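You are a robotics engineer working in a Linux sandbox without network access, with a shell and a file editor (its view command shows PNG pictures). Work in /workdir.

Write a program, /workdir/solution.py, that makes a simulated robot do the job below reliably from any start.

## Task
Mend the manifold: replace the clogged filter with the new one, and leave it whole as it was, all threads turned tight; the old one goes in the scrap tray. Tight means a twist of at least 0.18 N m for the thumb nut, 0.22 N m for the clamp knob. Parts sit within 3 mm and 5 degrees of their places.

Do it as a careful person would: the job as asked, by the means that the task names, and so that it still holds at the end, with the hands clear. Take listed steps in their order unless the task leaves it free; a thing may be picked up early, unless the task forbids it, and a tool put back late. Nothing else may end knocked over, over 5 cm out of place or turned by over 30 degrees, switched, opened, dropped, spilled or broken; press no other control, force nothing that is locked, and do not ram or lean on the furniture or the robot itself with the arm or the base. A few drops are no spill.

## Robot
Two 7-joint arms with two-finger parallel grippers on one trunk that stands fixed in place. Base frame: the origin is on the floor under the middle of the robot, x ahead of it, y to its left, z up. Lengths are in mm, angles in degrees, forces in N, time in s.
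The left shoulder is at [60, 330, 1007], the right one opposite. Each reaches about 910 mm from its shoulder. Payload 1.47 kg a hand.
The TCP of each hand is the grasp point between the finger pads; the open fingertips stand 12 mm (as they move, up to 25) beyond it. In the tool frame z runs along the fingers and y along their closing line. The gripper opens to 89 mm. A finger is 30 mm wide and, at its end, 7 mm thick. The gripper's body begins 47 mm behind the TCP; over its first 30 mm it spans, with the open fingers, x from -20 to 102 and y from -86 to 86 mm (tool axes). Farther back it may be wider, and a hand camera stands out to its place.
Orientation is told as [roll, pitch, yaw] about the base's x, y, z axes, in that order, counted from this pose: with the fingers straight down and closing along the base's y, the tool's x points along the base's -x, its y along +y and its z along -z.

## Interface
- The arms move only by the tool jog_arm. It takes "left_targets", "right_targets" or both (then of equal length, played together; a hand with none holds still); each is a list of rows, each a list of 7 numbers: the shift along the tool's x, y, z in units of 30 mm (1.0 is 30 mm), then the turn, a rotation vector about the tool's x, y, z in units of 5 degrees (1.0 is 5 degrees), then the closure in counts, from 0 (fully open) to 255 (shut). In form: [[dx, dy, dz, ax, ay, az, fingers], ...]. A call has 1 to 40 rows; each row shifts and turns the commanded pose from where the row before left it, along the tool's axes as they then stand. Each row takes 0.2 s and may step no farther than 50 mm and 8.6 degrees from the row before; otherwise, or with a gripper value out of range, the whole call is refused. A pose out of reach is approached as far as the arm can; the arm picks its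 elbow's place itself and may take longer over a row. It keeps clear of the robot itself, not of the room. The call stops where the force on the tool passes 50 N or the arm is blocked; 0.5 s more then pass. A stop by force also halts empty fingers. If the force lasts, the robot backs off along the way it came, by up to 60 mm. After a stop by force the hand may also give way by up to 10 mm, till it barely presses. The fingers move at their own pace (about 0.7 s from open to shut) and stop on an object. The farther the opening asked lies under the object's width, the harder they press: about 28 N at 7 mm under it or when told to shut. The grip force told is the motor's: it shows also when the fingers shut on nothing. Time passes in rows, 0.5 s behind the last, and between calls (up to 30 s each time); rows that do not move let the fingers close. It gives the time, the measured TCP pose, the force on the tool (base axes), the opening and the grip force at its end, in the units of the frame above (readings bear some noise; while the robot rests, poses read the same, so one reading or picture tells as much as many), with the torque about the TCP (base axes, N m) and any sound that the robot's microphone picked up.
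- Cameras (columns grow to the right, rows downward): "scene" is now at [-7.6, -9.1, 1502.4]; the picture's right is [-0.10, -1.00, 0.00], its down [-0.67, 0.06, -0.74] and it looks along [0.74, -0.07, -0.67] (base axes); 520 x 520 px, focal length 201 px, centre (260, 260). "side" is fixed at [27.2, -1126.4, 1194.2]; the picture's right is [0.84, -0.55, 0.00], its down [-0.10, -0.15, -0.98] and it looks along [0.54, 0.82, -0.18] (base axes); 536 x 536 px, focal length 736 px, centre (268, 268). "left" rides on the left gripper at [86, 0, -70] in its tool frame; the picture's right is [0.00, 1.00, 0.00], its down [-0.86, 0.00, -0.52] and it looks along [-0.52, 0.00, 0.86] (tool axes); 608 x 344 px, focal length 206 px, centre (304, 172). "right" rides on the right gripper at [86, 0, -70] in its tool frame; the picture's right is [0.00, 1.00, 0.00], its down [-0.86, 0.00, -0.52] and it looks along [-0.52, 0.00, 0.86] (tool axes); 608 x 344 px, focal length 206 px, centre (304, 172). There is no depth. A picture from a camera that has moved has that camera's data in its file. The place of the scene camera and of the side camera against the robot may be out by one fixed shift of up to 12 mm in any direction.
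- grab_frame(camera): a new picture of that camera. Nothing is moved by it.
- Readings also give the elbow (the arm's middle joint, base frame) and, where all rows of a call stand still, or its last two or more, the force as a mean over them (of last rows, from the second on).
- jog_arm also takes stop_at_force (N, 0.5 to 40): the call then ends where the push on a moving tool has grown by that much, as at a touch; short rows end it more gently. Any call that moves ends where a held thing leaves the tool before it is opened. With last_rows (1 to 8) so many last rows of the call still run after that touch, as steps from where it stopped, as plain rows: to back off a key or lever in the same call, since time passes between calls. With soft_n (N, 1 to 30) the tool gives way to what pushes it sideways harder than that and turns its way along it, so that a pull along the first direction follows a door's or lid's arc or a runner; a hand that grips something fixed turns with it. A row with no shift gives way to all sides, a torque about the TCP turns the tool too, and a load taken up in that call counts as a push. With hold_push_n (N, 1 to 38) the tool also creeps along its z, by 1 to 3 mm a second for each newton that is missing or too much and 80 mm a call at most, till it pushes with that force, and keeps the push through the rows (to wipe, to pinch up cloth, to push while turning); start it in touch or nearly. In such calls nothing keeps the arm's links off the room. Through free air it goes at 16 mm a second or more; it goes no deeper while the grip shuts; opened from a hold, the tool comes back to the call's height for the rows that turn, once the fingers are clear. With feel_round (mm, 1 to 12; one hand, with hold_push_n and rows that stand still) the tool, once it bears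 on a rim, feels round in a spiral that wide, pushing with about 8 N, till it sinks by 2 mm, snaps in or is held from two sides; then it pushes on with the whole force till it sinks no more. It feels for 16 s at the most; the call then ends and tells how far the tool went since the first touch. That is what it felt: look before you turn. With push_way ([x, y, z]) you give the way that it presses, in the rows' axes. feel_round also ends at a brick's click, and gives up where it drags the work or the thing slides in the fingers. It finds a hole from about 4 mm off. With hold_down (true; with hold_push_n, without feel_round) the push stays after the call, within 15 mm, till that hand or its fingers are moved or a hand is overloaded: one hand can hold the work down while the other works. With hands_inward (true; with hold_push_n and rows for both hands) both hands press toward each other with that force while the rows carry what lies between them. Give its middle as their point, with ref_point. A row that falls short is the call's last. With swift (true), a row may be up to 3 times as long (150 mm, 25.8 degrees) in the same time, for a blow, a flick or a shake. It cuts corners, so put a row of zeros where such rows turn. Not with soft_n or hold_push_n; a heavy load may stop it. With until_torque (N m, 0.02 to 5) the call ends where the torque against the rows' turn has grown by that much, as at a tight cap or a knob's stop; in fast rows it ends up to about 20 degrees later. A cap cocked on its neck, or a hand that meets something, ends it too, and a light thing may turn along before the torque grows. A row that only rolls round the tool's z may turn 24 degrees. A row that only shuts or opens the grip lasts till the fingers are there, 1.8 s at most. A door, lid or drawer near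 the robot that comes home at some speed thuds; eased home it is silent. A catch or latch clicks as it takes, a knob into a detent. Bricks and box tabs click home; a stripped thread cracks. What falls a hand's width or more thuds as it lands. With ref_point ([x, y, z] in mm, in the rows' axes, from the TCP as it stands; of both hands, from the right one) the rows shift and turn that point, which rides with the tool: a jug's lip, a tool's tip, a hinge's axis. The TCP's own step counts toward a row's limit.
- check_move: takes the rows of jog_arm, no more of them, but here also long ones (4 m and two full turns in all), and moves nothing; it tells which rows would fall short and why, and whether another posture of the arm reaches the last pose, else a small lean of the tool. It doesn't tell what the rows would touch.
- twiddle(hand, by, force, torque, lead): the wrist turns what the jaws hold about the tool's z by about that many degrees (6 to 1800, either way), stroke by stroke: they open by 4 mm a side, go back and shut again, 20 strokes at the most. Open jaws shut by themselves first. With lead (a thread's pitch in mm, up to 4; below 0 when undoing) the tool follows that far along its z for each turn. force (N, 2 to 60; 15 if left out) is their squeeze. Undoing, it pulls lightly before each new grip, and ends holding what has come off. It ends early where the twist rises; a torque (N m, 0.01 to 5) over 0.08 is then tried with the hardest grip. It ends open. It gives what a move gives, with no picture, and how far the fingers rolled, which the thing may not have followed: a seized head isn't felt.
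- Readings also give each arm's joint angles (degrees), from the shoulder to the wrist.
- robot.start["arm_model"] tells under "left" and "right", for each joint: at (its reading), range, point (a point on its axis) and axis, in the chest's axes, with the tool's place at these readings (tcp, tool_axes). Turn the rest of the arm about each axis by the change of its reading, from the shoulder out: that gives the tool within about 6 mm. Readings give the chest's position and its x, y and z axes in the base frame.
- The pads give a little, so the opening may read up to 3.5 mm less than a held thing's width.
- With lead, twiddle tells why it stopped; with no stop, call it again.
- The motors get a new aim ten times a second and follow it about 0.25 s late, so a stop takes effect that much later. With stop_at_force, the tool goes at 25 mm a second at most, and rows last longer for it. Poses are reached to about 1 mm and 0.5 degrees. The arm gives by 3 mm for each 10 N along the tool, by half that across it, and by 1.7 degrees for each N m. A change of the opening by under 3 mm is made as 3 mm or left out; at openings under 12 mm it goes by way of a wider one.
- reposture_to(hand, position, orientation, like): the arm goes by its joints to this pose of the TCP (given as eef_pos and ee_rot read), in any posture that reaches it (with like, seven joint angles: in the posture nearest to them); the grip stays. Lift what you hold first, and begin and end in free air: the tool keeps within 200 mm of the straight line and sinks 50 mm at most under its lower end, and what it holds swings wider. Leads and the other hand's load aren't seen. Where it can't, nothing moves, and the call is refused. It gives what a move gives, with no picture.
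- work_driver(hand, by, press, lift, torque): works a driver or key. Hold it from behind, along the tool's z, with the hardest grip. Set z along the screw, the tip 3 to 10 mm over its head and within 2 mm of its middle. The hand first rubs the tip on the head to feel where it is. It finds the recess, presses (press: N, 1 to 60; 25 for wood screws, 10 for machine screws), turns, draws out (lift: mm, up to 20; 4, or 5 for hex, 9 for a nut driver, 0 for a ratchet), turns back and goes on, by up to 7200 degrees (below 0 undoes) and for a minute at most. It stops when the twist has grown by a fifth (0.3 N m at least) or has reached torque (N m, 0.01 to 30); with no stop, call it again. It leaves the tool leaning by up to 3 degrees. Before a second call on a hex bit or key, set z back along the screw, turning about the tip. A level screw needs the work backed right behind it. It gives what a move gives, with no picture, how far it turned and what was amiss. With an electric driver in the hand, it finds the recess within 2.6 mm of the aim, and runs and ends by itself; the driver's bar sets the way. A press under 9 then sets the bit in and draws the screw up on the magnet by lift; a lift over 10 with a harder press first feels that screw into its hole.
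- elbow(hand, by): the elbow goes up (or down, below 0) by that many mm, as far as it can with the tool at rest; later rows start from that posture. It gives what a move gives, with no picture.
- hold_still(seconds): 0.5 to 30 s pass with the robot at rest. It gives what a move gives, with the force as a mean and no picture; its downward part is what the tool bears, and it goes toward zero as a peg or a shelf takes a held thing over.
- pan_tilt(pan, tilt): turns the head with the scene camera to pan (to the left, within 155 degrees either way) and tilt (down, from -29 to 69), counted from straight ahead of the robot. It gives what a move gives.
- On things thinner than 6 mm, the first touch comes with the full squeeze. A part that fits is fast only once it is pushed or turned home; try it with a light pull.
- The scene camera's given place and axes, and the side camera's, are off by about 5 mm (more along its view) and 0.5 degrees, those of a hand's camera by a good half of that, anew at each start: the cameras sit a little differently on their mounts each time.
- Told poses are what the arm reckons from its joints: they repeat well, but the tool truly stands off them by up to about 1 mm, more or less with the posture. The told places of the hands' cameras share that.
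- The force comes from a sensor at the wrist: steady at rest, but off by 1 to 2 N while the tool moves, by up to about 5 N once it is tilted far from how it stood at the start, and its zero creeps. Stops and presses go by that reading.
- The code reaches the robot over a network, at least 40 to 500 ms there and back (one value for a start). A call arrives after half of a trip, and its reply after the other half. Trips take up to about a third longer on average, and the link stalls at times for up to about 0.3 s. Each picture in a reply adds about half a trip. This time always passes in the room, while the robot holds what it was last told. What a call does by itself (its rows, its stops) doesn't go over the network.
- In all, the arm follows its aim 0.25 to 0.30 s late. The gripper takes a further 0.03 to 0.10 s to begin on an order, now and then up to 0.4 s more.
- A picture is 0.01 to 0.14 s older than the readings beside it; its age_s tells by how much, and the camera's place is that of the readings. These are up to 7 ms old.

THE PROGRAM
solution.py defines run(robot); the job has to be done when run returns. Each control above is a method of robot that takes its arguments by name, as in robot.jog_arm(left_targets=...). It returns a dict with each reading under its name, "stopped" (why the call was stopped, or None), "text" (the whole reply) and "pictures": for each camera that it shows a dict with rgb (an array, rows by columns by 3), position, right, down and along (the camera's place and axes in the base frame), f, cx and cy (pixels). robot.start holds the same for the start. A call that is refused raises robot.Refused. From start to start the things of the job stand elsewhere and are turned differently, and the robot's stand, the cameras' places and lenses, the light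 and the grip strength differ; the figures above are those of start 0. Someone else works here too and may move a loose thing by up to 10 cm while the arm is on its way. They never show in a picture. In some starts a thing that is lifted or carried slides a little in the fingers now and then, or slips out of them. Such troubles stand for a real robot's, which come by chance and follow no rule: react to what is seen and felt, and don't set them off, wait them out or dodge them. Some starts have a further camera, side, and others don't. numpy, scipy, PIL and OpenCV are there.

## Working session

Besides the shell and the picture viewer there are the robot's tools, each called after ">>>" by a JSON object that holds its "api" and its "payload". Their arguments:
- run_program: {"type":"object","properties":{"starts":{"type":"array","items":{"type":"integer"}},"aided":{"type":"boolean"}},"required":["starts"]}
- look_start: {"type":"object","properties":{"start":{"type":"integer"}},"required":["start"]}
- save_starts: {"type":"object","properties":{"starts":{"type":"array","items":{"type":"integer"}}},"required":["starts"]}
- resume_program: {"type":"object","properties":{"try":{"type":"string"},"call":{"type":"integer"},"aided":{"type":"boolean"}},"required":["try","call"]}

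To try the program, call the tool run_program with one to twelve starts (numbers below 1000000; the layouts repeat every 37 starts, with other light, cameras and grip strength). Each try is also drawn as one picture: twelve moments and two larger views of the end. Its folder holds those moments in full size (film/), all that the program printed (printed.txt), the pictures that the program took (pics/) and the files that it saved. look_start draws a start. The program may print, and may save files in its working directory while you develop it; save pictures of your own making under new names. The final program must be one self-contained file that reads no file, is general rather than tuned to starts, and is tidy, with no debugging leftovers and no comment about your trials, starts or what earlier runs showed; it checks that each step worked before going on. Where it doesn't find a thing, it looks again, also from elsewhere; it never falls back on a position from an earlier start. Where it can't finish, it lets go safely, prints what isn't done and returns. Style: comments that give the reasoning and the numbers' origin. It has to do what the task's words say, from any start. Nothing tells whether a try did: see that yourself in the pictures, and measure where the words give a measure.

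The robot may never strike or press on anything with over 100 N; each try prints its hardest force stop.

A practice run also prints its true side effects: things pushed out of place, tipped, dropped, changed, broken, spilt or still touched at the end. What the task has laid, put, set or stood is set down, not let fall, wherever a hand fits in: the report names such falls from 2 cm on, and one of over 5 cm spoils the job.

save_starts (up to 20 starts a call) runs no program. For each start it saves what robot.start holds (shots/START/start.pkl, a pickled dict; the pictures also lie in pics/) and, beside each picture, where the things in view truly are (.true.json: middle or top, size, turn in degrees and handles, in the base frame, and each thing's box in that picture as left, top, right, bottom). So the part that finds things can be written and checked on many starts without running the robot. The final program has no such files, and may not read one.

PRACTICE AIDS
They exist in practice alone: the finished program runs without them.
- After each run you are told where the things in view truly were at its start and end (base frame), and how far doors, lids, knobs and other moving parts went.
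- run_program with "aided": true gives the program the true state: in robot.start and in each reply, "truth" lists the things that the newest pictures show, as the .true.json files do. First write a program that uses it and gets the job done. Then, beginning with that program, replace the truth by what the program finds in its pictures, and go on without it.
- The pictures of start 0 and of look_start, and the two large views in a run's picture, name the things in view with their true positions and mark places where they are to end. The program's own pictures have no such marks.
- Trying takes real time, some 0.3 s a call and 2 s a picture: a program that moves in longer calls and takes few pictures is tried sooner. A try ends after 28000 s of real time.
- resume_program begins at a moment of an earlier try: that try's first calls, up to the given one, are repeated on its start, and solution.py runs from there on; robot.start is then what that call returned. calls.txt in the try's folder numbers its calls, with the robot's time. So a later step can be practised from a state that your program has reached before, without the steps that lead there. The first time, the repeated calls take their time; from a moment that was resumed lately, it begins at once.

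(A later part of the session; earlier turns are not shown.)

```bash
cd /workdir; sed -n 186,232p runs/083_start1056/trace.txt | cut -c1-230; echo; sed -n 249,275p runs/083_start1056/trace.txt | cut -c1-230
```

```text
  256.6 #127   go(right,([660.00 -299.80 934.12],-161.80,-0.20),pace=35) = True err [-1.10 -0.20 -0.22] z 933.9 yaw -162 F [0.70 0.00 0.10] M -0.010 w 35.5 g 0.0 J [-11, 27, 17, 86, -8, 67, -10]
  258.7 #128   go(right,([639.58 -149.66 934.12],-162.71,0),pace=35) = True err [0.22 0.26 0.28] z 934.4 yaw -163 F [-0.20 0.00 -0.30] M 0.000 w 35.5 g 0.0 J [2, 29, 20, 84, -10, 67, 6]
  260.1 #129   go(right,([639.58 -149.66 925.55],-162.71,0),pace=35) = True err [0.02 0.06 -0.75] z 924.8 yaw -163 F [-0.20 0.10 0.00] M -0.010 w 35.5 g 0.1 J [2, 30, 19, 84, -10, 67, 6]
  265.6 #131   go(right,([639.58 -149.66 870.55],-162.71,0),pace=4,touch=6) = True err [0.22 0.06 0.05] z 870.6 yaw -163 F [0.10 -0.10 -0.20] M -0.010 w 64.3 g 0.2 J [2, 33, 19, 89, -11, 59, 7]
  266.9 #132   go(right,([639.58 -149.66 868.55],-162.71,0)) = True err [0.12 0.06 0.15] z 868.7 yaw -163 F [0.00 0.50 -0.60] M -0.010 w 64.3 g 0.0 J [2, 32, 19, 90, -11, 58, 7]
  268.4 #133   grip(right,filter bowl,([639.58 -149.66 784.12],[0.00 0.00 1.00])) = True err [0.02 -0.44 0.35] z 868.9 yaw -163 F [0.30 -0.80 0.10] M -0.010 w 50.6 g 27.8 J [2, 32, 19, 90, -11, 58, 7]
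  268.4 #133   > lift(right)
  268.4 #134    view19 right
  268.4 #134      match view19 filter bowl 0.83 at [639.97 -149.83 785.44] axis [-0.01 -0.00 1.00] moved [-0.01 -0.00 1.32]
  271.9 #135       STOP stopped in row 11 (right hand): the held thing left the tool; the commanded pose is now the measured one
  271.9 #135    ! go(right,([639.58 -149.66 991.73],-162.71,0),pace=5,touch=15) Dropped the filter bowl slipped from the fingers
  271.9 #135   ! lift(right) Dropped the filter bowl slipped from the fingers
  271.9 #135  ! take_off(filter bowl,fn) Dropped the filter bowl slipped from the fingers
  271.9 #135  > leave(right,filter bowl,([639.68 -150.38 836.82],[-0.00 0.00 1.00]))
  275.8 #137   go(right,([639.60 -150.10 978.60],-162.90,0.10),pace=10) = True err [-0.20 -0.30 0.30] z 978.9 yaw -163 F [0.00 -0.10 -0.10] M -0.010 w 64.3 g 0.1 J [2, 28, 19, 78, -9, 74, 5]
  275.8 #137  > locate(filter bowl,trusting=True)
  278.5 #139   > examine(filter bowl,[639.58 -149.66 831.12])
  280.9 #140    go(right,([608.59 -133.38 923.12],-117.71,0),pace=35) = True err [-0.19 0.08 0.08] z 923.2 yaw -118 F [0.10 -0.20 0.40] M 0.000 w 69.4 g 0.0 J [-2, 26, 26, 92, -12, 64, -34]
  280.9 #141    view20 right
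  280.9 #141      match view20 clamp knob 0.87 at [580.39 -290.44 740.12] axis [0.00 0.00 1.00] moved [0.74 1.88 0.00]
  283.1 #142    go(right,([608.59 -133.38 938.12],-117.71,0),pace=35) = True err [0.21 0.28 -0.42] z 937.7 yaw -118 F [-0.10 -0.20 0.10] M 0.000 w 69.4 g 0.2 J [-2, 25, 27, 91, -12, 66, -34]
  286.6 #143    go(right,([623.30 -180.64 938.12],-207.71,0),pace=35) = True err [-0.30 -0.26 -0.32] z 937.8 yaw -208 F [-0.30 0.20 -0.30] M 0.000 w 69.4 g 0.0 J [5, 23, 11, 91, -4, 65, 45]
  288.0 #144    go(right,([623.30 -180.64 923.12],-207.71,0),pace=35) = True err [0.10 -0.16 -0.32] z 922.8 yaw -208 F [-0.10 -0.20 0.00] M 0.000 w 69.4 g 0.2 J [5, 24, 11, 93, -4, 63, 45]
  288.0 #145    view21 right
  288.0 #145      match view21 new filter 0.90 at [714.82 -27.59 740.12] axis [0.00 0.00 1.00] moved [-0.17 -0.17 0.00]
  288.0 #145      match view21 fiber washer 0.91 at [660.51 -302.03 740.12] axis [0.00 0.00 1.00] moved [1.23 -1.81 0.00]
  288.0 #145      match view21 clamp knob 0.93 at [579.67 -291.83 740.12] axis [0.00 0.00 1.00] moved [-0.73 -1.39 0.00]
  288.0 #145      fit (view20,view21) filter bowl from [639.58 -149.66 831.12]: 0.81 middle [640.64 -150.16 828.87] axis [-0.00 -0.00 -1.00]
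  288.0 #145      match view20 filter bowl 0.74 at [639.58 -149.66 785.31] axis [0.00 0.00 1.00] moved [0.00 0.00 -54.31]
  288.0 #145      match view21 filter bowl 0.67 at [639.58 -149.66 782.77] axis [0.00 0.00 1.00] moved [0.00 0.00 -56.84]
  288.0 #145   < examine = (0.81,([640.64 -150.16 875.87],[-0.00 -0.00 -1.00])) 
  288.0 #145  < locate = None loose middle [640.64 -150.16 828.87] axis [-0.00 -0.00 -1.00]
  288.0 #145  > pick(filter bowl,fn)
  288.0 #145   > best_grasp(filter bowl,fn)
  288.0 #145    > ways_to_take(filter bowl,([640.64 -150.16 875.87],[-0.00 -0.00 -1.00]))
  288.0 #145    < ways_to_take = <generator object Job.ways_to_take at 0x7f31e93d3d00> 
  288.0 #145   < best_grasp = (right,165,-20) 
  298.0 #147   go(right,([623.30 -180.64 936.92],-207.71,0),pace=35) = True err [0.40 0.14 -0.02] z 936.9 yaw -208 F [-0.10 0.30 -0.40] M -0.010 w 69.4 g 0.1 J [5, 23, 11, 91, -5, 65, 45]
  300.8 #148   go(right,([636.78 -150.76 936.92],-147.78,-20),pace=35) = True err [-0.48 0.36 -0.62] z 936.3 yaw -148 F [-0.20 0.10 -0.10] M 0.000 w 69.4 g 0.0 J [13, 54, 16, 39, -16, 107, -8]
  302.3 #149   go(right,([642.51 -148.98 921.92],-147.78,-20),pace=35) = True err [0.29 -0.12 -0.02] z 921.9 yaw -148 F [-0.20 0.10 -0.20] M 0.000 w 69.4 g 0.1 J [13, 57, 16, 36, -16, 107, -9]
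  306.8 #150   go(right,([642.51 -148.98 870.92],-147.78,-20),pace=3,touch=6) = True err [-0.21 -0.12 1.08] z 872.0 yaw -148 F [-0.30 0.30 -0.30] M 0.010 w 69.4 g 0.0 J [11, 55, 16, 48, -16, 97, -7]
  310.1 #151   go(right,([642.51 -148.98 862.92],-147.78,-20),pace=0.80,touch=3) = True err [0.19 0.08 0.68] z 863.6 yaw -148 F [0.10 -0.10 0.00] M -0.010 w 69.4 g 0.1 J [11, 55, 16, 49, -16, 96, -7]
  311.7 #152   grip(right,filter bowl,([640.64 -150.16 875.87],[-0.00 -0.00 -1.00])) = True err [0.19 0.38 0.88] z 863.8 yaw -148 F [-0.20 1.20 0.20] M -0.010 w 50.9 g 28.0 J [11, 55, 16, 49, -16, 96, -7]
  311.7 #152   > lift(right)
  311.7 #153    view22 right
  311.7 #153      match view22 filter bowl 0.78 at [640.54 -149.98 875.97] axis [-0.00 0.00 -1.00] moved [0.00 -0.00 0.10]
  315.9 #154    go(right,([642.51 -148.98 922.20],-147.78,-20),pace=5,touch=15) = True err [0.19 -0.32 -0.50] z 921.7 yaw -148 F [-0.10 0.10 -2.00] M 0.000 w 50.9 g 28.1 J [13, 57, 15, 36, -16, 106, -9]

  315.9 #155  > release(right)
  327.3 #156   go(right,([642.70 -149.30 807.08],-147.80,-20.10),pace=2,touch=4,bound=True) = False err [0.00 0.00 0.00] z 863.8 yaw -148 F [0.00 0.50 -0.10] M 0.010 w 50.9 g 28.0 J [11, 55, 15, 49, -16, 95, -7]
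  327.3 #156   > leave(right,filter bowl,([640.14 -150.06 875.87],[-0.00 -0.00 -1.00]))
  331.0 #158    go(right,([642.30 -148.70 920.80],-147.80,-20.10),pace=10) = True err [0.10 -1.20 0.40] z 921.2 yaw -148 F [-0.20 0.20 -0.50] M 0.000 w 64.0 g 0.1 J [13, 56, 15, 37, -15, 106, -9]
  331.0 #158  > locate(filter bowl,trusting=True)
  333.5 #160   > examine(filter bowl,[639.58 -149.66 831.12])
  334.9 #161    go(right,([636.57 -150.48 935.80],-147.80,-20.10),pace=35) = True err [-0.17 0.38 -0.30] z 935.5 yaw -148 F [0.20 0.10 -0.30] M 0.000 w 69.1 g 0.0 J [13, 54, 15, 39, -15, 106, -9]
  337.1 #162    go(right,([608.59 -133.38 935.80],-117.71,0),pace=35) = True err [-0.09 -0.52 -0.20] z 935.6 yaw -118 F [0.20 -0.10 -0.20] M 0.010 w 69.1 g 0.1 J [-1, 24, 25, 91, -11, 65, -35]
  338.4 #163    go(right,([608.59 -133.38 923.12],-117.71,0),pace=35) = True err [-0.19 -0.42 -0.22] z 922.9 yaw -118 F [-0.30 0.00 0.00] M 0.000 w 69.1 g 0.1 J [-1, 25, 25, 92, -11, 64, -35]
  338.4 #164    view24 right
  338.4 #164      match view24 clamp knob 0.88 at [580.35 -290.89 740.12] axis [0.00 0.00 1.00] moved [-0.24 0.24 0.00]
  340.5 #165    go(right,([608.59 -133.38 938.12],-117.71,0),pace=35) = True err [-0.09 0.38 0.18] z 938.3 yaw -118 F [-0.30 0.20 0.10] M 0.000 w 69.1 g 0.0 J [0, 25, 25, 91, -11, 66, -35]
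  344.1 #166    go(right,([623.30 -180.64 938.12],-207.71,0),pace=35) = True err [-0.10 -0.06 0.48] z 938.6 yaw -208 F [-0.40 -0.20 0.10] M -0.010 w 69.1 g 0.0 J [6, 23, 10, 91, -4, 65, 45]
  345.4 #167    go(right,([623.30 -180.64 923.12],-207.71,0),pace=35) = True err [0.40 -0.16 0.18] z 923.3 yaw -208 F [0.00 -0.20 0.00] M -0.010 w 69.1 g 0.0 J [6, 24, 9, 92, -4, 63, 45]
  345.4 #168    view25 right
  345.4 #168      match view25 new filter 0.90 at [714.82 -27.93 740.12] axis [0.00 0.00 1.00] moved [0.00 -0.35 0.00]
  345.4 #168      match view25 fiber washer 0.92 at [660.56 -302.69 740.12] axis [0.00 0.00 1.00] moved [-0.75 -1.07 0.00]
  345.4 #168      match view25 clamp knob 0.93 at [579.62 -292.11 740.12] axis [0.00 0.00 1.00] moved [-0.73 -1.22 0.00]
  345.4 #168      fit (view24,view25) filter bowl from [639.58 -149.66 831.12]: 0.78 middle [640.66 -150.50 828.79] axis [-0.00 -0.00 -1.00]
  345.4 #168      match view24 filter bowl 0.75 at [639.58 -149.66 785.99] axis [0.00 0.00 1.00] moved [0.00 0.00 -53.62]
  345.4 #168      match view25 filter bowl 0.71 at [639.58 -149.66 782.77] axis [0.00 0.00 1.00] moved [0.00 0.00 -56.84]
  345.4 #168   < examine = (0.78,([639.58 -149.66 784.38],[0.00 0.00 1.00])) 
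  345.4 #168  < locate = None stack middle [639.58 -149.66 831.12] axis [0.00 0.00 1.00]
  345.4 #168  > take_off(filter bowl,fn)
  354.2 #169   go(right,([623.30 -180.64 933.12],-207.71,0),pace=35) = True err [0.10 -0.16 -0.42] z 932.7 yaw -208 F [-0.10 -0.10 0.10] M 0.000 w 69.1 g 0.1 J [6, 23, 9, 92, -4, 64, 45]
  356.6 #170   go(right,([639.58 -149.66 933.12],-162.71,0),pace=35) = True err [0.22 -0.04 -0.22] z 932.9 yaw -163 F [0.00 0.30 -0.20] M -0.010 w 69.1 g 0.1 J [4, 29, 16, 84, -8, 67, 5]
  358.1 #171   go(right,([639.58 -149.66 925.55],-162.71,0),pace=35) = True err [0.42 0.36 -0.25] z 925.3 yaw -163 F [-0.10 0.10 -0.50] M 0.000 w 69.1 g 0.1 J [4, 29, 16, 85, -8, 66, 5]
```

```bash
cd /workdir; grep -n "bring(filter bowl" runs/083_start1053/trace.txt; awk 'NR>=800 && NR<=990' runs/083_start1053/trace.txt | grep -v -E "can_right|ways_to_take" | cut -c1-220 | tail -120
```

```text
187:  233.0 #128 > bring(filter bowl,fn,None)
711:  802.7 #415 > bring(filter bowl,fn,fn)
  950.4 #497    go(left,([690.95 48.86 863.25],156.05,10.00),pace=1.00,touch=5,bound=True) = False err [0.00 0.00 0.00] z 874.5 yaw 156 F [1.70 3.10 -0.90] M -0.020 w 50.0 g 27.7 J [39, 43, -23, 75, 19, 54, -10]
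  951.5 #498    go(left,([691.00 48.80 877.00],155.82,10.10),bound=True) = True err [-0.30 0.00 -1.00] z 876.0 yaw 156 F [3.00 3.30 -2.90] M -0.010 w 50.0 g 28.2 J [39, 43, -23, 75, 19, 55, -10]
  952.7 #499    go(left,([691.53 49.44 877.00],156.05,10.00)) = True err [-0.83 -0.74 -1.00] z 876.0 yaw 156 F [0.40 2.90 -1.80] M -0.010 w 50.0 g 28.1 J [39, 43, -23, 75, 19, 55, -10]
  955.0 #500    go(left,([691.53 49.44 863.25],156.05,10.00),pace=1.00,touch=5,bound=True) = False err [0.00 0.00 0.00] z 874.7 yaw 156 F [-0.90 3.20 -0.20] M -0.010 w 50.0 g 27.8 J [39, 43, -23, 74, 19, 55, -10]
  956.2 #501    go(left,([691.10 48.80 877.20],156.00,9.80),bound=True) = True err [0.00 0.00 -1.60] z 875.6 yaw 156 F [0.40 2.50 -2.60] M -0.010 w 50.0 g 27.8 J [39, 43, -23, 74, 19, 55, -10]
  956.2 #501    > check_grip(left)
  956.2 #502     view68 left
  956.2 #502       match view68 filter bowl 0.58 at [690.87 48.90 787.30] axis [0.00 -0.00 1.00] moved [-0.02 0.01 -3.50]
  956.2 #502    < check_grip = view68 
  957.8 #503    go(left,([692.55 50.24 881.84],156.05,10.00)) = True err [-1.05 -1.44 -1.24] z 880.6 yaw 156 F [-1.90 2.80 -2.80] M -0.030 w 50.0 g 27.7 J [39, 43, -23, 74, 19, 55, -10]
  961.1 #504    go(left,([692.55 50.24 867.89],156.05,10.00),pace=1.00,touch=5,bound=True) = False err [0.00 0.00 0.00] z 874.4 yaw 156 F [0.40 -0.10 0.10] M -0.010 w 50.0 g 27.9 J [39, 43, -23, 75, 19, 54, -9]
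  961.1 #504   < thread_on = True 
  964.7 #506   go(left,([692.30 49.60 934.80],156.44,10.20),pace=10) = True err [0.00 0.60 0.20] z 935.0 yaw 156 F [0.10 0.20 -0.20] M -0.020 w 64.8 g 0.0 J [39, 40, -23, 70, 17, 62, -8]
  964.7 #507   view69 left
  964.7 #507     match view69 fiber washer 0.84 at [710.52 201.69 740.44] axis [0.00 0.00 1.00] moved [0.00 -0.22 0.00]
  964.7 #507     match view69 filter bowl 0.71 at [690.34 50.16 789.20] axis [0.00 0.00 1.00] moved [0.00 0.00 4.76]
  964.7 #507   > locate(filter bowl)
  967.3 #509    > examine(filter bowl,[690.34 50.16 831.44])
  969.6 #510     go(left,([657.68 37.59 933.44],111.05,0),pace=35) = True err [0.12 0.51 0.16] z 933.6 yaw 111 F [0.20 0.00 -0.10] M -0.010 w 69.7 g 0.0 J [33, 43, -13, 60, 10, 76, -47]
  970.9 #511     go(left,([657.68 37.59 923.44],111.05,0),pace=35) = True err [-0.28 -0.59 0.36] z 923.8 yaw 111 F [0.00 0.20 -0.20] M -0.010 w 69.7 g 0.0 J [34, 43, -13, 62, 10, 75, -47]
  970.9 #512     view70 left
  970.9 #512       match view70 clamp knob 0.86 at [631.66 190.06 740.44] axis [0.00 0.00 1.00] moved [1.82 0.00 0.00]
  972.8 #513     go(left,([657.68 37.59 938.44],111.05,0),pace=35) = True err [-0.18 0.61 0.36] z 938.8 yaw 111 F [0.20 0.10 -0.40] M -0.010 w 69.7 g 0.1 J [33, 43, -13, 60, 9, 77, -47]
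  976.1 #514     go(left,([677.77 82.82 938.44],201.05,0),pace=35) = True err [0.13 0.08 -0.74] z 937.7 yaw 201 F [0.00 -0.40 -0.30] M 0.000 w 69.7 g 0.1 J [37, 46, -29, 58, 21, 79, 33]
  977.3 #515     go(left,([677.77 82.82 923.44],201.05,0),pace=35) = True err [0.23 -0.32 0.26] z 923.7 yaw 201 F [0.10 0.30 -0.40] M -0.010 w 69.7 g 0.0 J [38, 46, -29, 60, 21, 77, 33]
  977.3 #516     view71 left
  977.3 #516       match view71 fiber washer 0.88 at [710.68 201.69 740.44] axis [0.00 0.00 1.00] moved [0.16 0.00 0.00]
  977.3 #516       match view71 clamp knob 0.92 at [630.63 190.79 740.44] axis [0.00 0.00 1.00] moved [-1.03 0.73 0.00]
  977.3 #516       fit (view70,view71) filter bowl from [690.34 50.16 831.44]: 0.70 middle [692.23 49.91 833.92] axis [0.00 0.00 -1.00]
  977.3 #516       match view70 filter bowl 0.29 at [690.34 50.16 799.18] axis [0.00 0.00 1.00] moved [0.00 0.00 -40.75]
  977.3 #516       match view71 filter bowl 0.56 at [690.34 50.16 789.92] axis [0.00 0.00 1.00] moved [0.00 0.00 -50.02]
  977.3 #516    < examine = (0.70,([692.23 49.91 880.92],[0.00 0.00 -1.00])) 
  977.3 #516   < locate = None loose middle [692.23 49.91 833.92] axis [0.00 0.00 -1.00]
  977.3 #516  < put_on_post = False 
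  977.3 #516  > locate(filter bowl,trusting=True)
  986.8 #518   > examine(filter bowl,[692.23 49.91 833.92])
  988.1 #519    go(left,([677.77 82.82 938.44],201.05,0),pace=35) = True err [-0.07 -0.02 0.26] z 938.7 yaw 201 F [0.10 -0.10 -0.10] M -0.010 w 69.7 g 0.1 J [37, 46, -29, 58, 21, 79, 33]
  991.5 #520    go(left,([659.58 37.32 938.44],111.09,0),pace=35) = True err [0.62 0.18 0.26] z 938.7 yaw 111 F [-0.10 0.20 -0.20] M -0.010 w 69.7 g 0.1 J [34, 44, -14, 58, 10, 78, -47]
  992.8 #521    go(left,([659.58 37.32 925.92],111.09,0),pace=35) = True err [-0.38 -0.72 -0.02] z 925.9 yaw 111 F [-0.10 0.10 -0.30] M 0.000 w 69.7 g 0.0 J [34, 44, -14, 60, 10, 76, -47]
  992.8 #522    view72 left
  992.8 #522      match view72 clamp knob 0.89 at [631.35 189.67 740.44] axis [0.00 0.00 1.00] moved [0.72 -1.12 0.00]
  994.6 #523    go(left,([659.58 37.32 935.92],111.09,0),pace=35) = True err [-0.08 0.18 -0.02] z 935.9 yaw 111 F [0.40 0.10 -0.40] M 0.000 w 69.7 g 0.1 J [34, 44, -14, 59, 10, 77, -47]
  998.0 #524    go(left,([679.64 82.57 935.92],201.09,0),pace=35) = True err [0.06 0.33 0.08] z 936.0 yaw 201 F [0.00 0.10 -0.50] M -0.010 w 69.7 g 0.0 J [38, 46, -30, 58, 21, 79, 33]
  999.2 #525    go(left,([679.64 82.57 925.92],201.09,0),pace=35) = True err [-0.54 0.43 -0.42] z 925.5 yaw 201 F [0.50 0.20 -0.40] M -0.010 w 69.7 g 0.1 J [38, 46, -30, 60, 21, 77, 32]
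  999.2 #526    view73 left
  999.2 #526      match view73 fiber washer 0.89 at [710.36 201.05 740.44] axis [0.00 0.00 1.00] moved [-0.32 -0.64 0.00]
  999.2 #526      match view73 clamp knob 0.93 at [630.80 190.71 740.44] axis [0.00 0.00 1.00] moved [-0.55 1.04 0.00]
  999.2 #526      fit (view72,view73) filter bowl from [692.23 49.91 833.92]: 0.71 middle [691.42 49.74 834.43] axis [0.00 0.00 -1.00]
  999.2 #526      match view72 filter bowl 0.34 at [690.34 50.16 790.70] axis [0.00 0.00 1.00] moved [0.00 0.00 -49.24]
  999.2 #526      match view73 filter bowl 0.50 at [690.34 50.16 790.36] axis [0.00 0.00 1.00] moved [0.00 0.00 -49.58]
  999.2 #526   < examine = (0.71,([691.42 49.74 881.43],[0.00 0.00 -1.00])) 
  999.2 #526  < locate = None loose middle [691.42 49.74 834.43] axis [0.00 0.00 -1.00]
  999.2 #526  > pick(filter bowl,fn)
  999.2 #526   > best_grasp(filter bowl,fn)
  999.2 #526   < best_grasp = (left,90,-20) 
 1009.8 #528   go(left,([679.64 82.57 940.92],201.09,0),pace=35) = True err [0.06 0.43 0.28] z 941.2 yaw 201 F [0.10 -0.10 0.00] M -0.010 w 69.7 g 0.0 J [37, 46, -29, 57, 21, 80, 33]
 1011.1 #529   go(left,([665.71 88.13 940.92],201.09,0),pace=35) = True err [-0.21 -0.03 -0.22] z 940.7 yaw 201 F [0.10 0.10 -0.10] M -0.010 w 69.7 g 0.0 J [40, 42, -30, 65, 20, 77, 32]
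 1016.5 #530   go(left,([652.19 64.90 940.92],66.05,-20),pace=35) = True err [0.51 0.60 0.48] z 941.4 yaw 66 F [0.10 0.10 -0.60] M -0.010 w 69.7 g 0.0 J [41, 41, -16, 66, -9, 76, -82]
 1017.9 #531   go(left,([690.52 47.73 940.92],66.05,-20),pace=35) = True err [0.28 0.27 -0.42] z 940.5 yaw 66 F [0.40 0.10 -0.20] M 0.010 w 69.7 g 0.1 J [36, 57, -15, 38, -7, 87, -85]
 1019.1 #532   go(left,([690.52 47.73 930.47],66.05,-20),pace=35) = True err [-0.42 0.47 -0.77] z 929.7 yaw 66 F [0.40 0.00 -0.30] M 0.020 w 69.7 g 0.1 J [36, 55, -15, 42, -7, 84, -85]
 1023.7 #533   go(left,([690.52 47.73 876.47],66.05,-20),pace=3,touch=6) = True err [0.38 0.17 0.33] z 876.8 yaw 66 F [0.20 -0.20 -0.30] M 0.020 w 69.7 g 0.1 J [37, 55, -14, 51, -8, 76, -83]
 1026.9 #534   go(left,([690.52 47.73 868.47],66.05,-20),pace=0.80,touch=3) = True err [0.58 -0.03 -0.27] z 868.2 yaw 66 F [0.20 0.10 -0.20] M 0.000 w 69.7 g 0.1 J [37, 56, -14, 51, -8, 75, -82]
 1028.3 #535   grip(left,filter bowl,([691.42 49.74 881.43],[0.00 0.00 -1.00])) = True err [-0.32 -0.13 -1.57] z 866.9 yaw 66 F [-3.10 0.50 -0.30] M 0.020 w 50.0 g 27.1 J [37, 55, -14, 52, -8, 74, -82]
 1028.3 #535   > lift(left)
 1028.3 #536    view74 left
 1028.3 #536      match view74 filter bowl 0.72 at [691.20 49.75 878.98] axis [-0.00 0.00 -1.00] moved [-0.01 0.01 -2.45]
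 1032.9 #537    go(left,([690.52 47.73 943.57],66.05,-20),pace=5,touch=15) = True err [0.68 0.07 -0.57] z 943.0 yaw 66 F [0.50 0.00 -2.20] M 0.010 w 50.0 g 28.2 J [35, 57, -14, 37, -8, 88, -85]
 1032.9 #537    > check_grip(left)
 1032.9 #538     view75 left
 1032.9 #538       match view75 filter bowl 0.75 at [692.18 49.96 955.02] axis [-0.00 0.00 -1.00] moved [-0.00 0.01 -2.51]
 1032.9 #538    < check_grip = view75 
 1032.9 #538   < lift = left 
 1032.9 #538  < pick = left 
 1032.9 #538  > park(left,fn)
 1032.9 #538   > free_spot(left,fn)
 1032.9 #538   < free_spot = ([620.34 510.16 740.44],([593.59 492.91 778.63],212.80,62.00)) 
 1032.9 #538   > carry(left,([593.59 492.91 818.63],212.80,62.00))
 1032.9 #538   ! carry(left,([593.59 492.91 818.63],212.80,62.00)) Mishap there is no free way for the left hand
 1032.9 #538  ! park(left,fn) Mishap there is no free way for the left hand
 1032.9 #538  > release(left)
 1044.3 #539   go(left,([691.20 47.80 804.96],66.03,-20.10),pace=2,touch=4,bound=True) = False err [0.00 0.00 0.00] z 881.8 yaw 66 F [-1.30 0.70 -0.40] M 0.020 w 50.0 g 27.9 J [36, 55, -13, 50, -9, 77, -82]
 1044.3 #539   > leave(left,filter bowl,([691.68 49.75 896.33],[-0.00 0.00 -1.00]))
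 1047.7 #541    go(left,([690.70 47.60 938.80],66.03,-20.10),pace=10) = True err [-0.60 0.20 -0.20] z 938.6 yaw 66 F [0.10 0.10 -0.30] M 0.000 w 64.5 g 0.1 J [35, 56, -13, 39, -9, 86, -85]
 1047.7 #541  > locate(filter bowl,trusting=True)
 1049.6 #543   > examine(filter bowl,[690.34 50.16 831.44])
 1052.3 #544    go(left,([652.37 64.77 938.80],66.03,-20.10),pace=35) = True err [0.73 0.23 0.20] z 939.0 yaw 66 F [0.40 0.00 -0.30] M 0.020 w 69.7 g 0.0 J [39, 40, -13, 66, -11, 75, -82]
 1054.7 #545    go(left,([646.90 42.86 933.44],111.05,0),pace=35) = True err [0.50 -0.36 -0.24] z 933.2 yaw 111 F [0.20 0.20 -0.40] M 0.000 w 69.7 g 0.1 J [34, 40, -13, 66, 8, 74, -46]
 1055.9 #546    go(left,([657.68 37.59 933.44],111.05,0),pace=35) = True err [0.02 -0.19 -0.04] z 933.4 yaw 111 F [0.10 0.30 -0.20] M 0.000 w 69.7 g 0.0 J [33, 43, -12, 60, 9, 76, -47]
 1057.1 #547    go(left,([657.68 37.59 923.44],111.05,0),pace=35) = True err [-0.28 -0.19 -0.04] z 923.4 yaw 111 F [0.30 0.40 -0.80] M -0.010 w 69.7 g 0.1 J [33, 43, -12, 62, 9, 74, -47]
 1057.1 #548    view76 left
 1057.1 #548      match view76 clamp knob 0.88 at [631.27 189.86 740.44] axis [0.00 0.00 1.00] moved [0.47 0.39 0.00]
 1058.8 #549    go(left,([657.68 37.59 938.44],111.05,0),pace=35) = True err [-0.18 0.31 0.06] z 938.5 yaw 111 F [0.40 -0.30 -0.40] M -0.010 w 69.7 g 0.1 J [33, 43, -12, 59, 8, 77, -46]
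 1062.2 #550    go(left,([677.77 82.82 938.44],201.05,0),pace=35) = True err [0.63 0.08 -0.14] z 938.3 yaw 201 F [0.40 0.00 -0.60] M -0.010 w 69.7 g 0.1 J [37, 46, -28, 58, 20, 79, 33]
 1063.3 #551    go(left,([677.77 82.82 923.44],201.05,0),pace=35) = True err [-0.07 0.28 0.36] z 923.8 yaw 201 F [0.20 0.20 -0.40] M 0.000 w 69.7 g 0.0 J [37, 46, -28, 61, 20, 77, 33]
 1063.3 #552    view77 left
 1063.3 #552      match view77 fiber washer 0.88 at [710.67 201.05 740.44] axis [0.00 0.00 1.00] moved [0.32 0.00 0.00]
 1063.3 #552      match view77 clamp knob 0.92 at [630.91 190.58 740.44] axis [0.00 0.00 1.00] moved [-0.36 0.73 0.00]
 1063.3 #552      fit (view76,view77) filter bowl from [690.34 50.16 831.44]: 0.83 middle [690.08 49.55 828.60] axis [-0.00 -0.00 -1.00]
 1063.3 #552      match view76 filter bowl 0.49 at [690.34 50.16 784.07] axis [0.00 0.00 1.00] moved [0.00 0.00 -55.87]
 1063.3 #552      match view77 filter bowl 0.81 at [690.34 50.16 786.02] axis [0.00 0.00 1.00] moved [0.00 0.00 -53.92]
 1063.3 #552   < examine = (0.83,([690.08 49.55 875.60],[-0.00 -0.00 -1.00])) 
 1063.3 #552  < locate = None loose middle [690.08 49.55 828.60] axis [-0.00 -0.00 -1.00]
 1063.3 #552  > pick(filter bowl,fn)
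 1063.3 #552   > best_grasp(filter bowl,fn)
 1063.3 #552   < best_grasp = (left,180,60) 
 1072.4 #554   go(left,([677.77 82.82 941.81],201.05,0),pace=35) = True err [0.13 0.38 0.29] z 942.1 yaw 201 F [0.40 -0.10 -0.80] M -0.010 w 69.7 g 0.0 J [36, 45, -28, 58, 20, 79, 33]
 1075.4 #555   go(left,([684.99 51.81 941.81],155.99,60),pace=35) = True err [-0.59 -0.31 -0.51] z 941.3 yaw 156 F [-0.40 -0.10 -0.60] M 0.020 w 69.7 g 0.0 J [30, 27, -7, 119, -5, -27, 7]
 1076.6 #556   go(left,([684.99 51.81 921.81],155.99,60),pace=35) = True err [0.01 -0.71 0.39] z 922.2 yaw 156 F [-0.20 0.10 -0.10] M -0.010 w 69.7 g 0.1 J [30, 30, -7, 119, -4, -29, 6]
 1081.4 #557   go(left,([684.99 51.81 867.81],155.99,60),pace=3,touch=6) = True err [-0.29 -0.41 -0.51] z 867.3 yaw 156 F [-0.60 0.20 0.20] M 0.010 w 69.7 g 0.0 J [28, 37, -6, 117, -4, -35, 7]
 1084.4 #558   go(left,([684.99 51.81 859.81],155.99,60),pace=0.80,touch=3) = True err [-0.19 -0.01 -0.21] z 859.6 yaw 156 F [-0.40 0.00 0.00] M 0.030 w 69.7 g 0.0 J [28, 39, -6, 117, -4, -36, 7]
 1085.6 #559   grip(left,filter bowl,([690.08 49.55 875.60],[-0.00 -0.00 -1.00])) = True err [-0.19 0.49 0.09] z 859.9 yaw 156 F [1.60 0.80 0.00] M 0.000 w 49.7 g 28.5 J [28, 39, -6, 117, -4, -36, 7]
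 1085.6 #559   > lift(left)
 1085.6 #560    view78 left
 1085.6 #560      match view78 filter bowl 0.00 at [690.41 49.94 905.38] axis [-0.00 -0.00 -1.00] moved [0.08 0.05 29.78]
 1092.2 #561    go(left,([684.99 51.81 985.73],155.99,60),pace=5,touch=15) = True err [0.11 0.19 -0.53] z 985.2 yaw 156 F [-0.50 0.40 -1.60] M -0.030 w 49.7 g 28.0 J [27, 21, -5, 119, -6, -21, 7]
 1092.2 #561    > check_grip(left)
 1092.2 #562     view79 left
 1092.2 #562       match view79 filter bowl 0.00 at [690.40 49.55 1030.90] axis [0.00 0.00 -1.00] moved [-0.12 -0.00 29.98]
 1092.2 #562    < check_grip = view79 
 1092.2 #562   < lift = left 
```

```bash
cd /workdir; awk 'NR>=711 && NR<=812' runs/083_start1053/trace.txt | grep -v -E "can_right|ways_to_take" | cut -c1-200
```

```text
  802.7 #415 > bring(filter bowl,fn,fn)
  802.7 #415  > sight(filter bowl)
  804.4 #416   go(left,([690.00 49.80 943.50],52.70,0.30),pace=35) = True err [0.00 0.20 0.40] z 943.9 yaw 53 F [0.40 0.00 -0.40] M -0.010 w 39.7 g 0.1 J [27, 53, -10, 41, 8, 85, -106]
  809.2 #417   go(left,([595.73 494.81 943.50],197.08,10),pace=35) = True err [-1.93 -0.81 0.40] z 943.9 yaw 197 F [0.00 0.10 -0.20] M -0.010 w 39.7 g 0.0 J [25, 15, -46, 109, 14, 50, -9]
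  810.4 #418   go(left,([595.73 494.81 935.16],197.08,10),pace=35) = True err [-0.83 0.39 -0.26] z 934.9 yaw 197 F [0.00 0.20 -0.20] M 0.000 w 39.7 g 0.0 J [24, 16, -45, 109, 15, 49, -10]
  810.4 #419   view59 left
  810.4 #419     match view59 filter bowl 0.93 at [620.62 499.41 740.44] axis [0.00 0.00 1.00] moved [0.00 -3.05 0.00]
  810.4 #419     match view59 fiber washer 0.82 at [709.54 199.59 740.44] axis [0.00 0.00 1.00] moved [-1.12 0.20 0.00]
  810.4 #419     match view59 clamp knob 0.83 at [630.01 190.59 740.44] axis [0.00 0.00 1.00] moved [-0.85 0.99 0.00]
  810.4 #419  < sight = True 
  810.4 #419  > pick(filter bowl,fn)
  810.4 #419   > best_grasp(filter bowl,fn)
  810.4 #419   < best_grasp = (left,180,10) 
  812.1 #420   > measure(left,filter bowl,180,10)
  815.5 #421    go(left,([620.62 499.41 875.44],106.79,0),pace=35) = True err [0.18 -0.51 -0.14] z 875.3 yaw 107 F [0.30 0.00 0.00] M -0.010 w 70.5 g 0.0 J [5, 29, -26, 95, 14, 58, -99]
  815.5 #422    view60 left
  815.5 #422      match view60 filter bowl 0.85 at [620.62 499.54 740.44] axis [0.00 0.00 1.00] moved [0.00 0.13 0.00]
  815.5 #422      match view60 fiber washer 0.00 at [700.97 191.03 740.44] axis [0.00 0.00 1.00] moved [-8.56 -8.56 0.00]
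  815.5 #422      match view60 clamp knob 0.00 at [621.40 181.99 740.44] axis [0.00 0.00 1.00] moved [-8.61 -8.61 0.00]
  815.5 #422      match view60 filter bowl 0.85 at [620.62 499.54 740.44] axis [0.00 0.00 1.00] moved [0.00 0.13 0.00]
  819.5 #423    go(left,([613.81 497.35 874.82],196.79,10),pace=35) = True err [-0.41 -0.35 -0.12] z 874.7 yaw 197 F [0.40 0.10 -0.40] M -0.030 w 70.5 g 0.2 J [23, 26, -44, 109, 27, 43, -18]
  819.5 #424    view61 left
  819.5 #424      match view61 fiber washer 0.90 at [709.70 199.26 740.44] axis [0.00 0.00 1.00] moved [0.16 -0.32 0.00]
  819.5 #424      match view61 clamp knob 0.79 at [630.01 189.89 740.44] axis [0.00 0.00 1.00] moved [0.00 -0.70 0.00]
  819.5 #424      match view61 filter bowl 0.85 at [620.01 499.01 740.44] axis [0.00 0.00 1.00] moved [-0.61 -0.52 0.00]
  819.5 #424      match view61 filter bowl 0.85 at [620.01 499.02 740.44] axis [0.00 0.00 1.00] moved [-0.61 -0.39 0.00]
  819.5 #424      fit (view61,view60) filter bowl from [620.62 499.41 787.44]: 0.85 middle [620.08 499.01 787.44] axis [0.00 0.00 1.00]
  819.5 #424   < measure = ([620.68 499.22 740.44],[0.00 0.00 1.00]) 
  823.0 #425   go(left,([619.61 498.90 864.78],196.78,10),pace=35) = True err [-0.11 0.10 0.02] z 864.8 yaw 197 F [0.20 0.10 -0.40] M -0.010 w 70.5 g 0.0 J [21, 28, -43, 108, 28, 43, -18]
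  826.4 #426   go(left,([619.61 498.90 829.78],196.78,10),pace=3,touch=6) = True err [-0.31 0.20 -0.48] z 829.3 yaw 197 F [0.20 0.10 0.10] M -0.010 w 70.5 g 0.1 J [19, 31, -39, 109, 31, 39, -21]
  828.6 #427   go(left,([619.61 498.90 824.78],196.78,10),pace=0.80,touch=3) = True err [0.79 0.40 -0.48] z 824.3 yaw 197 F [0.40 0.20 -0.20] M -0.010 w 70.5 g 0.1 J [19, 32, -39, 109, 32, 38, -21]
  830.0 #428   grip(left,filter bowl,([620.68 499.22 740.44],[0.00 0.00 1.00])) = True err [0.79 0.30 -0.28] z 824.5 yaw 197 F [0.10 0.20 0.00] M -0.010 w 50.8 g 28.5 J [19, 32, -39, 109, 32, 38, -21]
  830.0 #428   > lift(left)
  830.0 #429    view62 left
  830.0 #429      match view62 filter bowl 0.89 at [620.78 499.17 741.59] axis [-0.00 0.00 1.00] moved [-0.00 0.00 1.15]
  833.2 #430    go(left,([619.61 498.90 864.84],196.78,10),pace=5,touch=15) = True err [-0.41 0.10 -0.24] z 864.6 yaw 197 F [0.00 0.20 -1.60] M -0.020 w 50.8 g 27.8 J [21, 28, -42, 107, 27, 43, -18]
  833.2 #430    > check_grip(left)
  833.2 #431     view63 left
  833.2 #431       match view63 filter bowl 0.84 at [618.99 498.94 781.69] axis [0.01 0.00 1.00] moved [0.01 0.00 1.15]
  833.2 #431    < check_grip = view63 
  833.2 #431   < lift = left 
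  833.2 #431  < pick = left 
  833.2 #431  > put_on_post(left)
  833.2 #431   > carry(left,([690.15 50.24 1006.50],156.05,10.00))
  834.8 #432    go(left,([619.61 498.90 879.50],196.78,10),pace=18) = True err [0.59 0.20 0.50] z 880.0 yaw 197 F [-0.10 0.00 -1.70] M -0.020 w 50.8 g 28.3 J [21, 27, -43, 107, 26, 45, -17]
  839.2 #433    go(left,([665.24 208.29 879.50],156.05,10.00),pace=18) = True err [0.86 -0.69 -0.00] z 879.5 yaw 156 F [-0.40 -0.10 -2.10] M 0.000 w 50.8 g 28.5 J [36, 29, -29, 98, 22, 47, -27]
  840.4 #434    go(left,([665.24 208.29 864.50],156.05,10.00),pace=18) = True err [0.16 0.51 -0.10] z 864.4 yaw 156 F [0.50 0.10 -1.50] M -0.010 w 50.8 g 28.1 J [35, 30, -29, 99, 23, 45, -28]
  842.4 #435    go(left,([665.24 208.29 969.50],156.05,10.00),pace=35) = True err [-0.04 0.21 -0.30] z 969.2 yaw 156 F [0.40 0.20 -2.00] M -0.020 w 50.5 g 27.8 J [37, 24, -33, 91, 18, 59, -24]
  844.4 #436    go(left,([690.15 50.24 1006.50],156.05,10.00),pace=35) = True err [-0.25 -0.14 -0.50] z 1006.0 yaw 156 F [0.40 0.20 -1.70] M -0.020 w 50.5 g 28.6 J [39, 40, -27, 59, 18, 74, -8]
  844.4 #436   > thread_on(left,156.05)
  844.4 #436    > check_grip(left)
  844.4 #437     view64 left
  844.4 #437       match view64 filter bowl 0.87 at [690.09 50.02 922.69] axis [-0.00 0.00 1.00] moved [0.00 0.00 0.75]
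  844.4 #437    < check_grip = view64 
  846.2 #438    go(left,([690.15 50.24 982.50],156.05,10.00)) = True err [-0.65 -0.44 -0.00] z 982.5 yaw 156 F [0.10 0.20 -1.60] M -0.020 w 50.5 g 28.3 J [40, 40, -27, 63, 18, 69, -8]
  861.1 #440    go(left,([690.15 50.24 862.50],156.05,10.00),pace=1.50,touch=5,bound=True) = False err [0.00 0.00 0.00] z 886.1 yaw 156 F [-0.10 -0.10 -1.70] M -0.010 w 50.5 g 27.2 J [42, 43, -26, 75,
  862.3 #441    go(left,([688.80 50.40 888.60],156.22,10.20),bound=True) = True err [-0.80 0.60 0.70] z 889.3 yaw 156 F [0.10 0.40 -1.90] M -0.030 w 50.5 g 27.5 J [42, 42, -26, 75, 21, 56, -11]
  862.3 #441    > check_grip(left)
  862.3 #442     view65 left
  862.3 #442       match view65 clamp knob 0.50 at [637.36 188.96 740.44] axis [0.00 0.00 1.00] moved [7.53 -1.10 0.00]
  862.3 #442       match view65 filter bowl 0.86 at [688.52 50.93 805.14] axis [-0.00 -0.00 1.00] moved [0.00 0.00 -0.10]
  862.3 #442    < check_grip = view65 
  863.9 #443    go(left,([690.15 50.24 888.60],156.05,10.00)) = True err [-0.85 0.86 1.10] z 889.7 yaw 156 F [0.40 0.10 -2.10] M -0.030 w 50.5 g 28.0 J [41, 43, -26, 74, 21, 57, -11]
  868.5 #444    go(left,([690.15 50.24 862.50],156.05,10.00),pace=1.00,touch=5,bound=True) = False err [0.00 0.00 0.00] z 873.5 yaw 156 F [0.40 0.00 -2.00] M -0.010 w 50.5 g 27.9 J [41, 44, -25, 75, 2
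  869.7 #445    go(left,([690.00 50.30 876.00],155.68,9.80),bound=True) = True err [0.00 0.10 0.70] z 876.7 yaw 156 F [0.20 0.00 -1.60] M -0.020 w 50.5 g 27.9 J [41, 44, -25, 75, 21, 55, -11]
  869.7 #445    > check_grip(left)
  869.7 #446     view66 left
  869.7 #446       match view66 filter bowl 0.57 at [689.72 50.24 799.72] axis [0.01 0.00 1.00] moved [0.04 0.01 7.09]
  869.7 #446    < check_grip = view66 
  871.3 #447    go(left,([690.95 50.24 870.06],156.05,10.00)) = True err [-0.45 -0.14 1.34] z 871.4 yaw 156 F [-2.90 1.00 -0.70] M -0.010 w 50.5 g 27.6 J [41, 44, -25, 76, 21, 54, -11]
  873.5 #448    go(left,([690.95 50.24 856.56],156.05,10.00),pace=1.00,touch=5,bound=True) = False err [0.00 0.00 0.00] z 869.2 yaw 156 F [0.40 0.20 -0.30] M -0.020 w 50.5 g 28.1 J [41, 44, -25, 76, 2
  874.7 #449    go(left,([690.70 50.20 871.70],156.22,10.20),bound=True) = True err [-0.20 -0.10 -0.30] z 871.4 yaw 156 F [0.20 0.20 -1.70] M -0.020 w 50.5 g 28.0 J [41, 44, -25, 76, 21, 54, -11]
  875.9 #450    go(left,([690.55 50.93 871.70],156.05,10.00)) = True err [-0.35 -0.43 -0.80] z 870.9 yaw 156 F [-0.40 -0.90 -1.60] M -0.020 w 50.5 g 28.0 J [41, 44, -25, 75, 21, 55, -11]
  878.0 #451    go(left,([690.55 50.93 856.56],156.05,10.00),pace=1.00,touch=5,bound=True) = False err [0.00 0.00 0.00] z 869.1 yaw 156 F [-0.70 -1.00 -0.40] M -0.010 w 50.5 g 27.7 J [41, 44, -25, 75,
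  879.2 #452    go(left,([690.80 50.50 871.60],156.18,9.80),bound=True) = True err [-0.80 0.10 -0.40] z 871.2 yaw 156 F [-1.00 -2.10 -2.40] M -0.020 w 50.5 g 28.0 J [41, 44, -25, 75, 21, 55, -11]
  880.4 #453    go(left,([689.75 50.93 871.60],156.05,10.00)) = True err [0.35 -0.33 0.00] z 871.6 yaw 156 F [0.10 -2.40 -2.30] M -0.020 w 50.5 g 27.9 J [41, 43, -25, 76, 21, 54, -11]
  883.0 #454    go(left,([689.75 50.93 856.56],156.05,10.00),pace=1.00,touch=5,bound=True) = False err [0.00 0.00 0.00] z 869.1 yaw 156 F [0.00 -1.40 -0.50] M -0.010 w 50.5 g 27.8 J [41, 44, -25, 76, 
  884.1 #455    go(left,([690.30 50.50 871.60],156.22,10.30),bound=True) = True err [-0.10 0.20 -0.50] z 871.1 yaw 156 F [0.50 -2.20 -1.90] M -0.010 w 50.5 g 27.5 J [41, 44, -25, 76, 21, 54, -11]
  885.3 #456    go(left,([689.35 50.24 871.60],156.05,10.00)) = True err [0.25 0.46 0.60] z 872.2 yaw 156 F [3.70 -3.10 -2.00] M -0.020 w 50.5 g 28.2 J [41, 44, -25, 75, 21, 54, -11]
  887.5 #457    go(left,([689.35 50.24 856.56],156.05,10.00),pace=1.00,touch=5,bound=True) = False err [0.00 0.00 0.00] z 869.3 yaw 156 F [3.10 -2.50 -2.20] M 0.000 w 50.5 g 28.0 J [41, 44, -25, 76, 2
  888.7 #458    go(left,([689.90 50.60 871.80],155.68,10.00),bound=True) = True err [-0.10 0.00 -1.40] z 870.4 yaw 156 F [3.50 -3.30 -3.20] M -0.030 w 50.5 g 27.7 J [41, 43, -25, 76, 21, 53, -11]
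  889.9 #459    go(left,([689.75 49.55 871.80],156.05,10.00)) = True err [0.05 0.95 -0.20] z 871.6 yaw 156 F [3.80 -2.10 -2.00] M -0.020 w 50.5 g 28.0 J [41, 44, -25, 75, 21, 54, -11]
  892.2 #460    go(left,([689.75 49.55 856.56],156.05,10.00),pace=1.00,touch=5,bound=True) = False err [0.00 0.00 0.00] z 869.1 yaw 156 F [3.50 -1.60 -0.10] M -0.030 w 50.5 g 27.6 J [41, 44, -25, 76, 
  893.4 #461    go(left,([689.60 50.40 871.60],156.10,9.90),bound=True) = True err [0.00 0.00 -2.50] z 869.1 yaw 156 F [5.40 -1.90 -3.90] M -0.030 w 50.5 g 27.7 J [41, 44, -25, 76, 21, 54, -11]
  895.4 #462    go(left,([690.55 49.55 871.60],156.05,10.00)) = True err [-0.65 0.15 0.50] z 872.1 yaw 156 F [0.40 1.80 -2.30] M -0.020 w 50.5 g 28.0 J [41, 44, -25, 75, 21, 54, -10]
  897.7 #463    go(left,([690.55 49.55 856.56],156.05,10.00),pace=1.00,touch=5,bound=True) = False err [0.00 0.00 0.00] z 869.0 yaw 156 F [-0.50 2.10 -1.00] M -0.020 w 50.5 g 28.1 J [41, 44, -24, 75, 
  898.9 #464    go(left,([690.30 49.70 871.50],156.10,9.90),bound=True) = True err [-0.40 0.00 -0.60] z 870.9 yaw 156 F [0.40 2.50 -2.20] M -0.010 w 50.5 g 27.5 J [41, 44, -25, 75, 21, 54, -10]
  898.9 #464    > check_grip(left)
  898.9 #465     view67 left
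  898.9 #465       match view67 filter bowl 0.50 at [689.83 49.73 787.24] axis [0.00 -0.00 1.00] moved [-0.02 0.01 -5.54]
  898.9 #465    < check_grip = view67 
  901.3 #466    go(left,([691.75 50.24 878.18],156.05,10.00)) = True err [-1.05 -0.44 0.12] z 878.3 yaw 156 F [0.10 0.70 -2.00] M -0.030 w 50.5 g 27.6 J [40, 43, -25, 75, 20, 55, -10]
  903.6 #467    go(left,([691.75 50.24 863.25],156.05,10.00),pace=1.00,touch=5,bound=True) = False err [0.00 0.00 0.00] z 873.5 yaw 156 F [-0.40 0.20 -1.40] M -0.010 w 50.5 g 27.9 J [40, 44, -24, 75, 
  904.8 #468    go(left,([690.90 49.70 876.00],156.10,9.80),bound=True) = True err [0.20 0.70 1.10] z 877.1 yaw 156 F [0.30 0.00 -1.90] M -0.020 w 50.5 g 28.5 J [40, 43, -24, 75, 20, 55, -10]
  906.0 #469    go(left,([691.53 51.04 876.00],156.05,10.00)) = True err [-0.33 -0.74 0.20] z 876.2 yaw 156 F [-1.50 -1.30 -2.20] M -0.030 w 50.5 g 27.7 J [41, 43, -25, 75, 20, 54, -10]
  908.3 #470    go(left,([691.53 51.04 863.25],156.05,10.00),pace=1.00,touch=5,bound=True) = False err [0.00 0.00 0.00] z 874.5 yaw 156 F [-0.60 -1.30 -0.70] M -0.020 w 50.5 g 28.3 J [41, 43, -24, 76,
  909.5 #471    go(left,([691.10 50.70 877.00],156.06,10.60),bound=True) = True err [-0.10 -0.10 -1.60] z 875.4 yaw 156 F [-0.60 -2.20 -2.50] M -0.020 w 50.5 g 27.8 J [40, 43, -24, 75, 21, 54, -11]
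  910.7 #472    go(left,([690.95 51.63 877.01],156.05,10.00)) = True err [-0.05 -0.93 -1.11] z 875.9 yaw 156 F [-0.90 -2.90 -2.70] M -0.020 w 50.5 g 27.9 J [40, 44, -24, 74, 20, 55, -10]
  913.0 #473    go(left,([690.95 51.63 863.25],156.05,10.00),pace=1.00,touch=5,bound=True) = False err [0.00 0.00 0.00] z 874.6 yaw 156 F [-0.60 -2.20 -0.90] M -0.010 w 50.5 g 27.4 J [40, 43, -24, 75,
  914.2 #474    go(left,([691.10 50.60 877.10],155.90,9.80),bound=True) = True err [-0.40 0.10 -1.60] z 875.5 yaw 156 F [-0.70 -3.80 -3.00] M -0.010 w 50.5 g 28.6 J [40, 43, -24, 75, 20, 55, -10]
```

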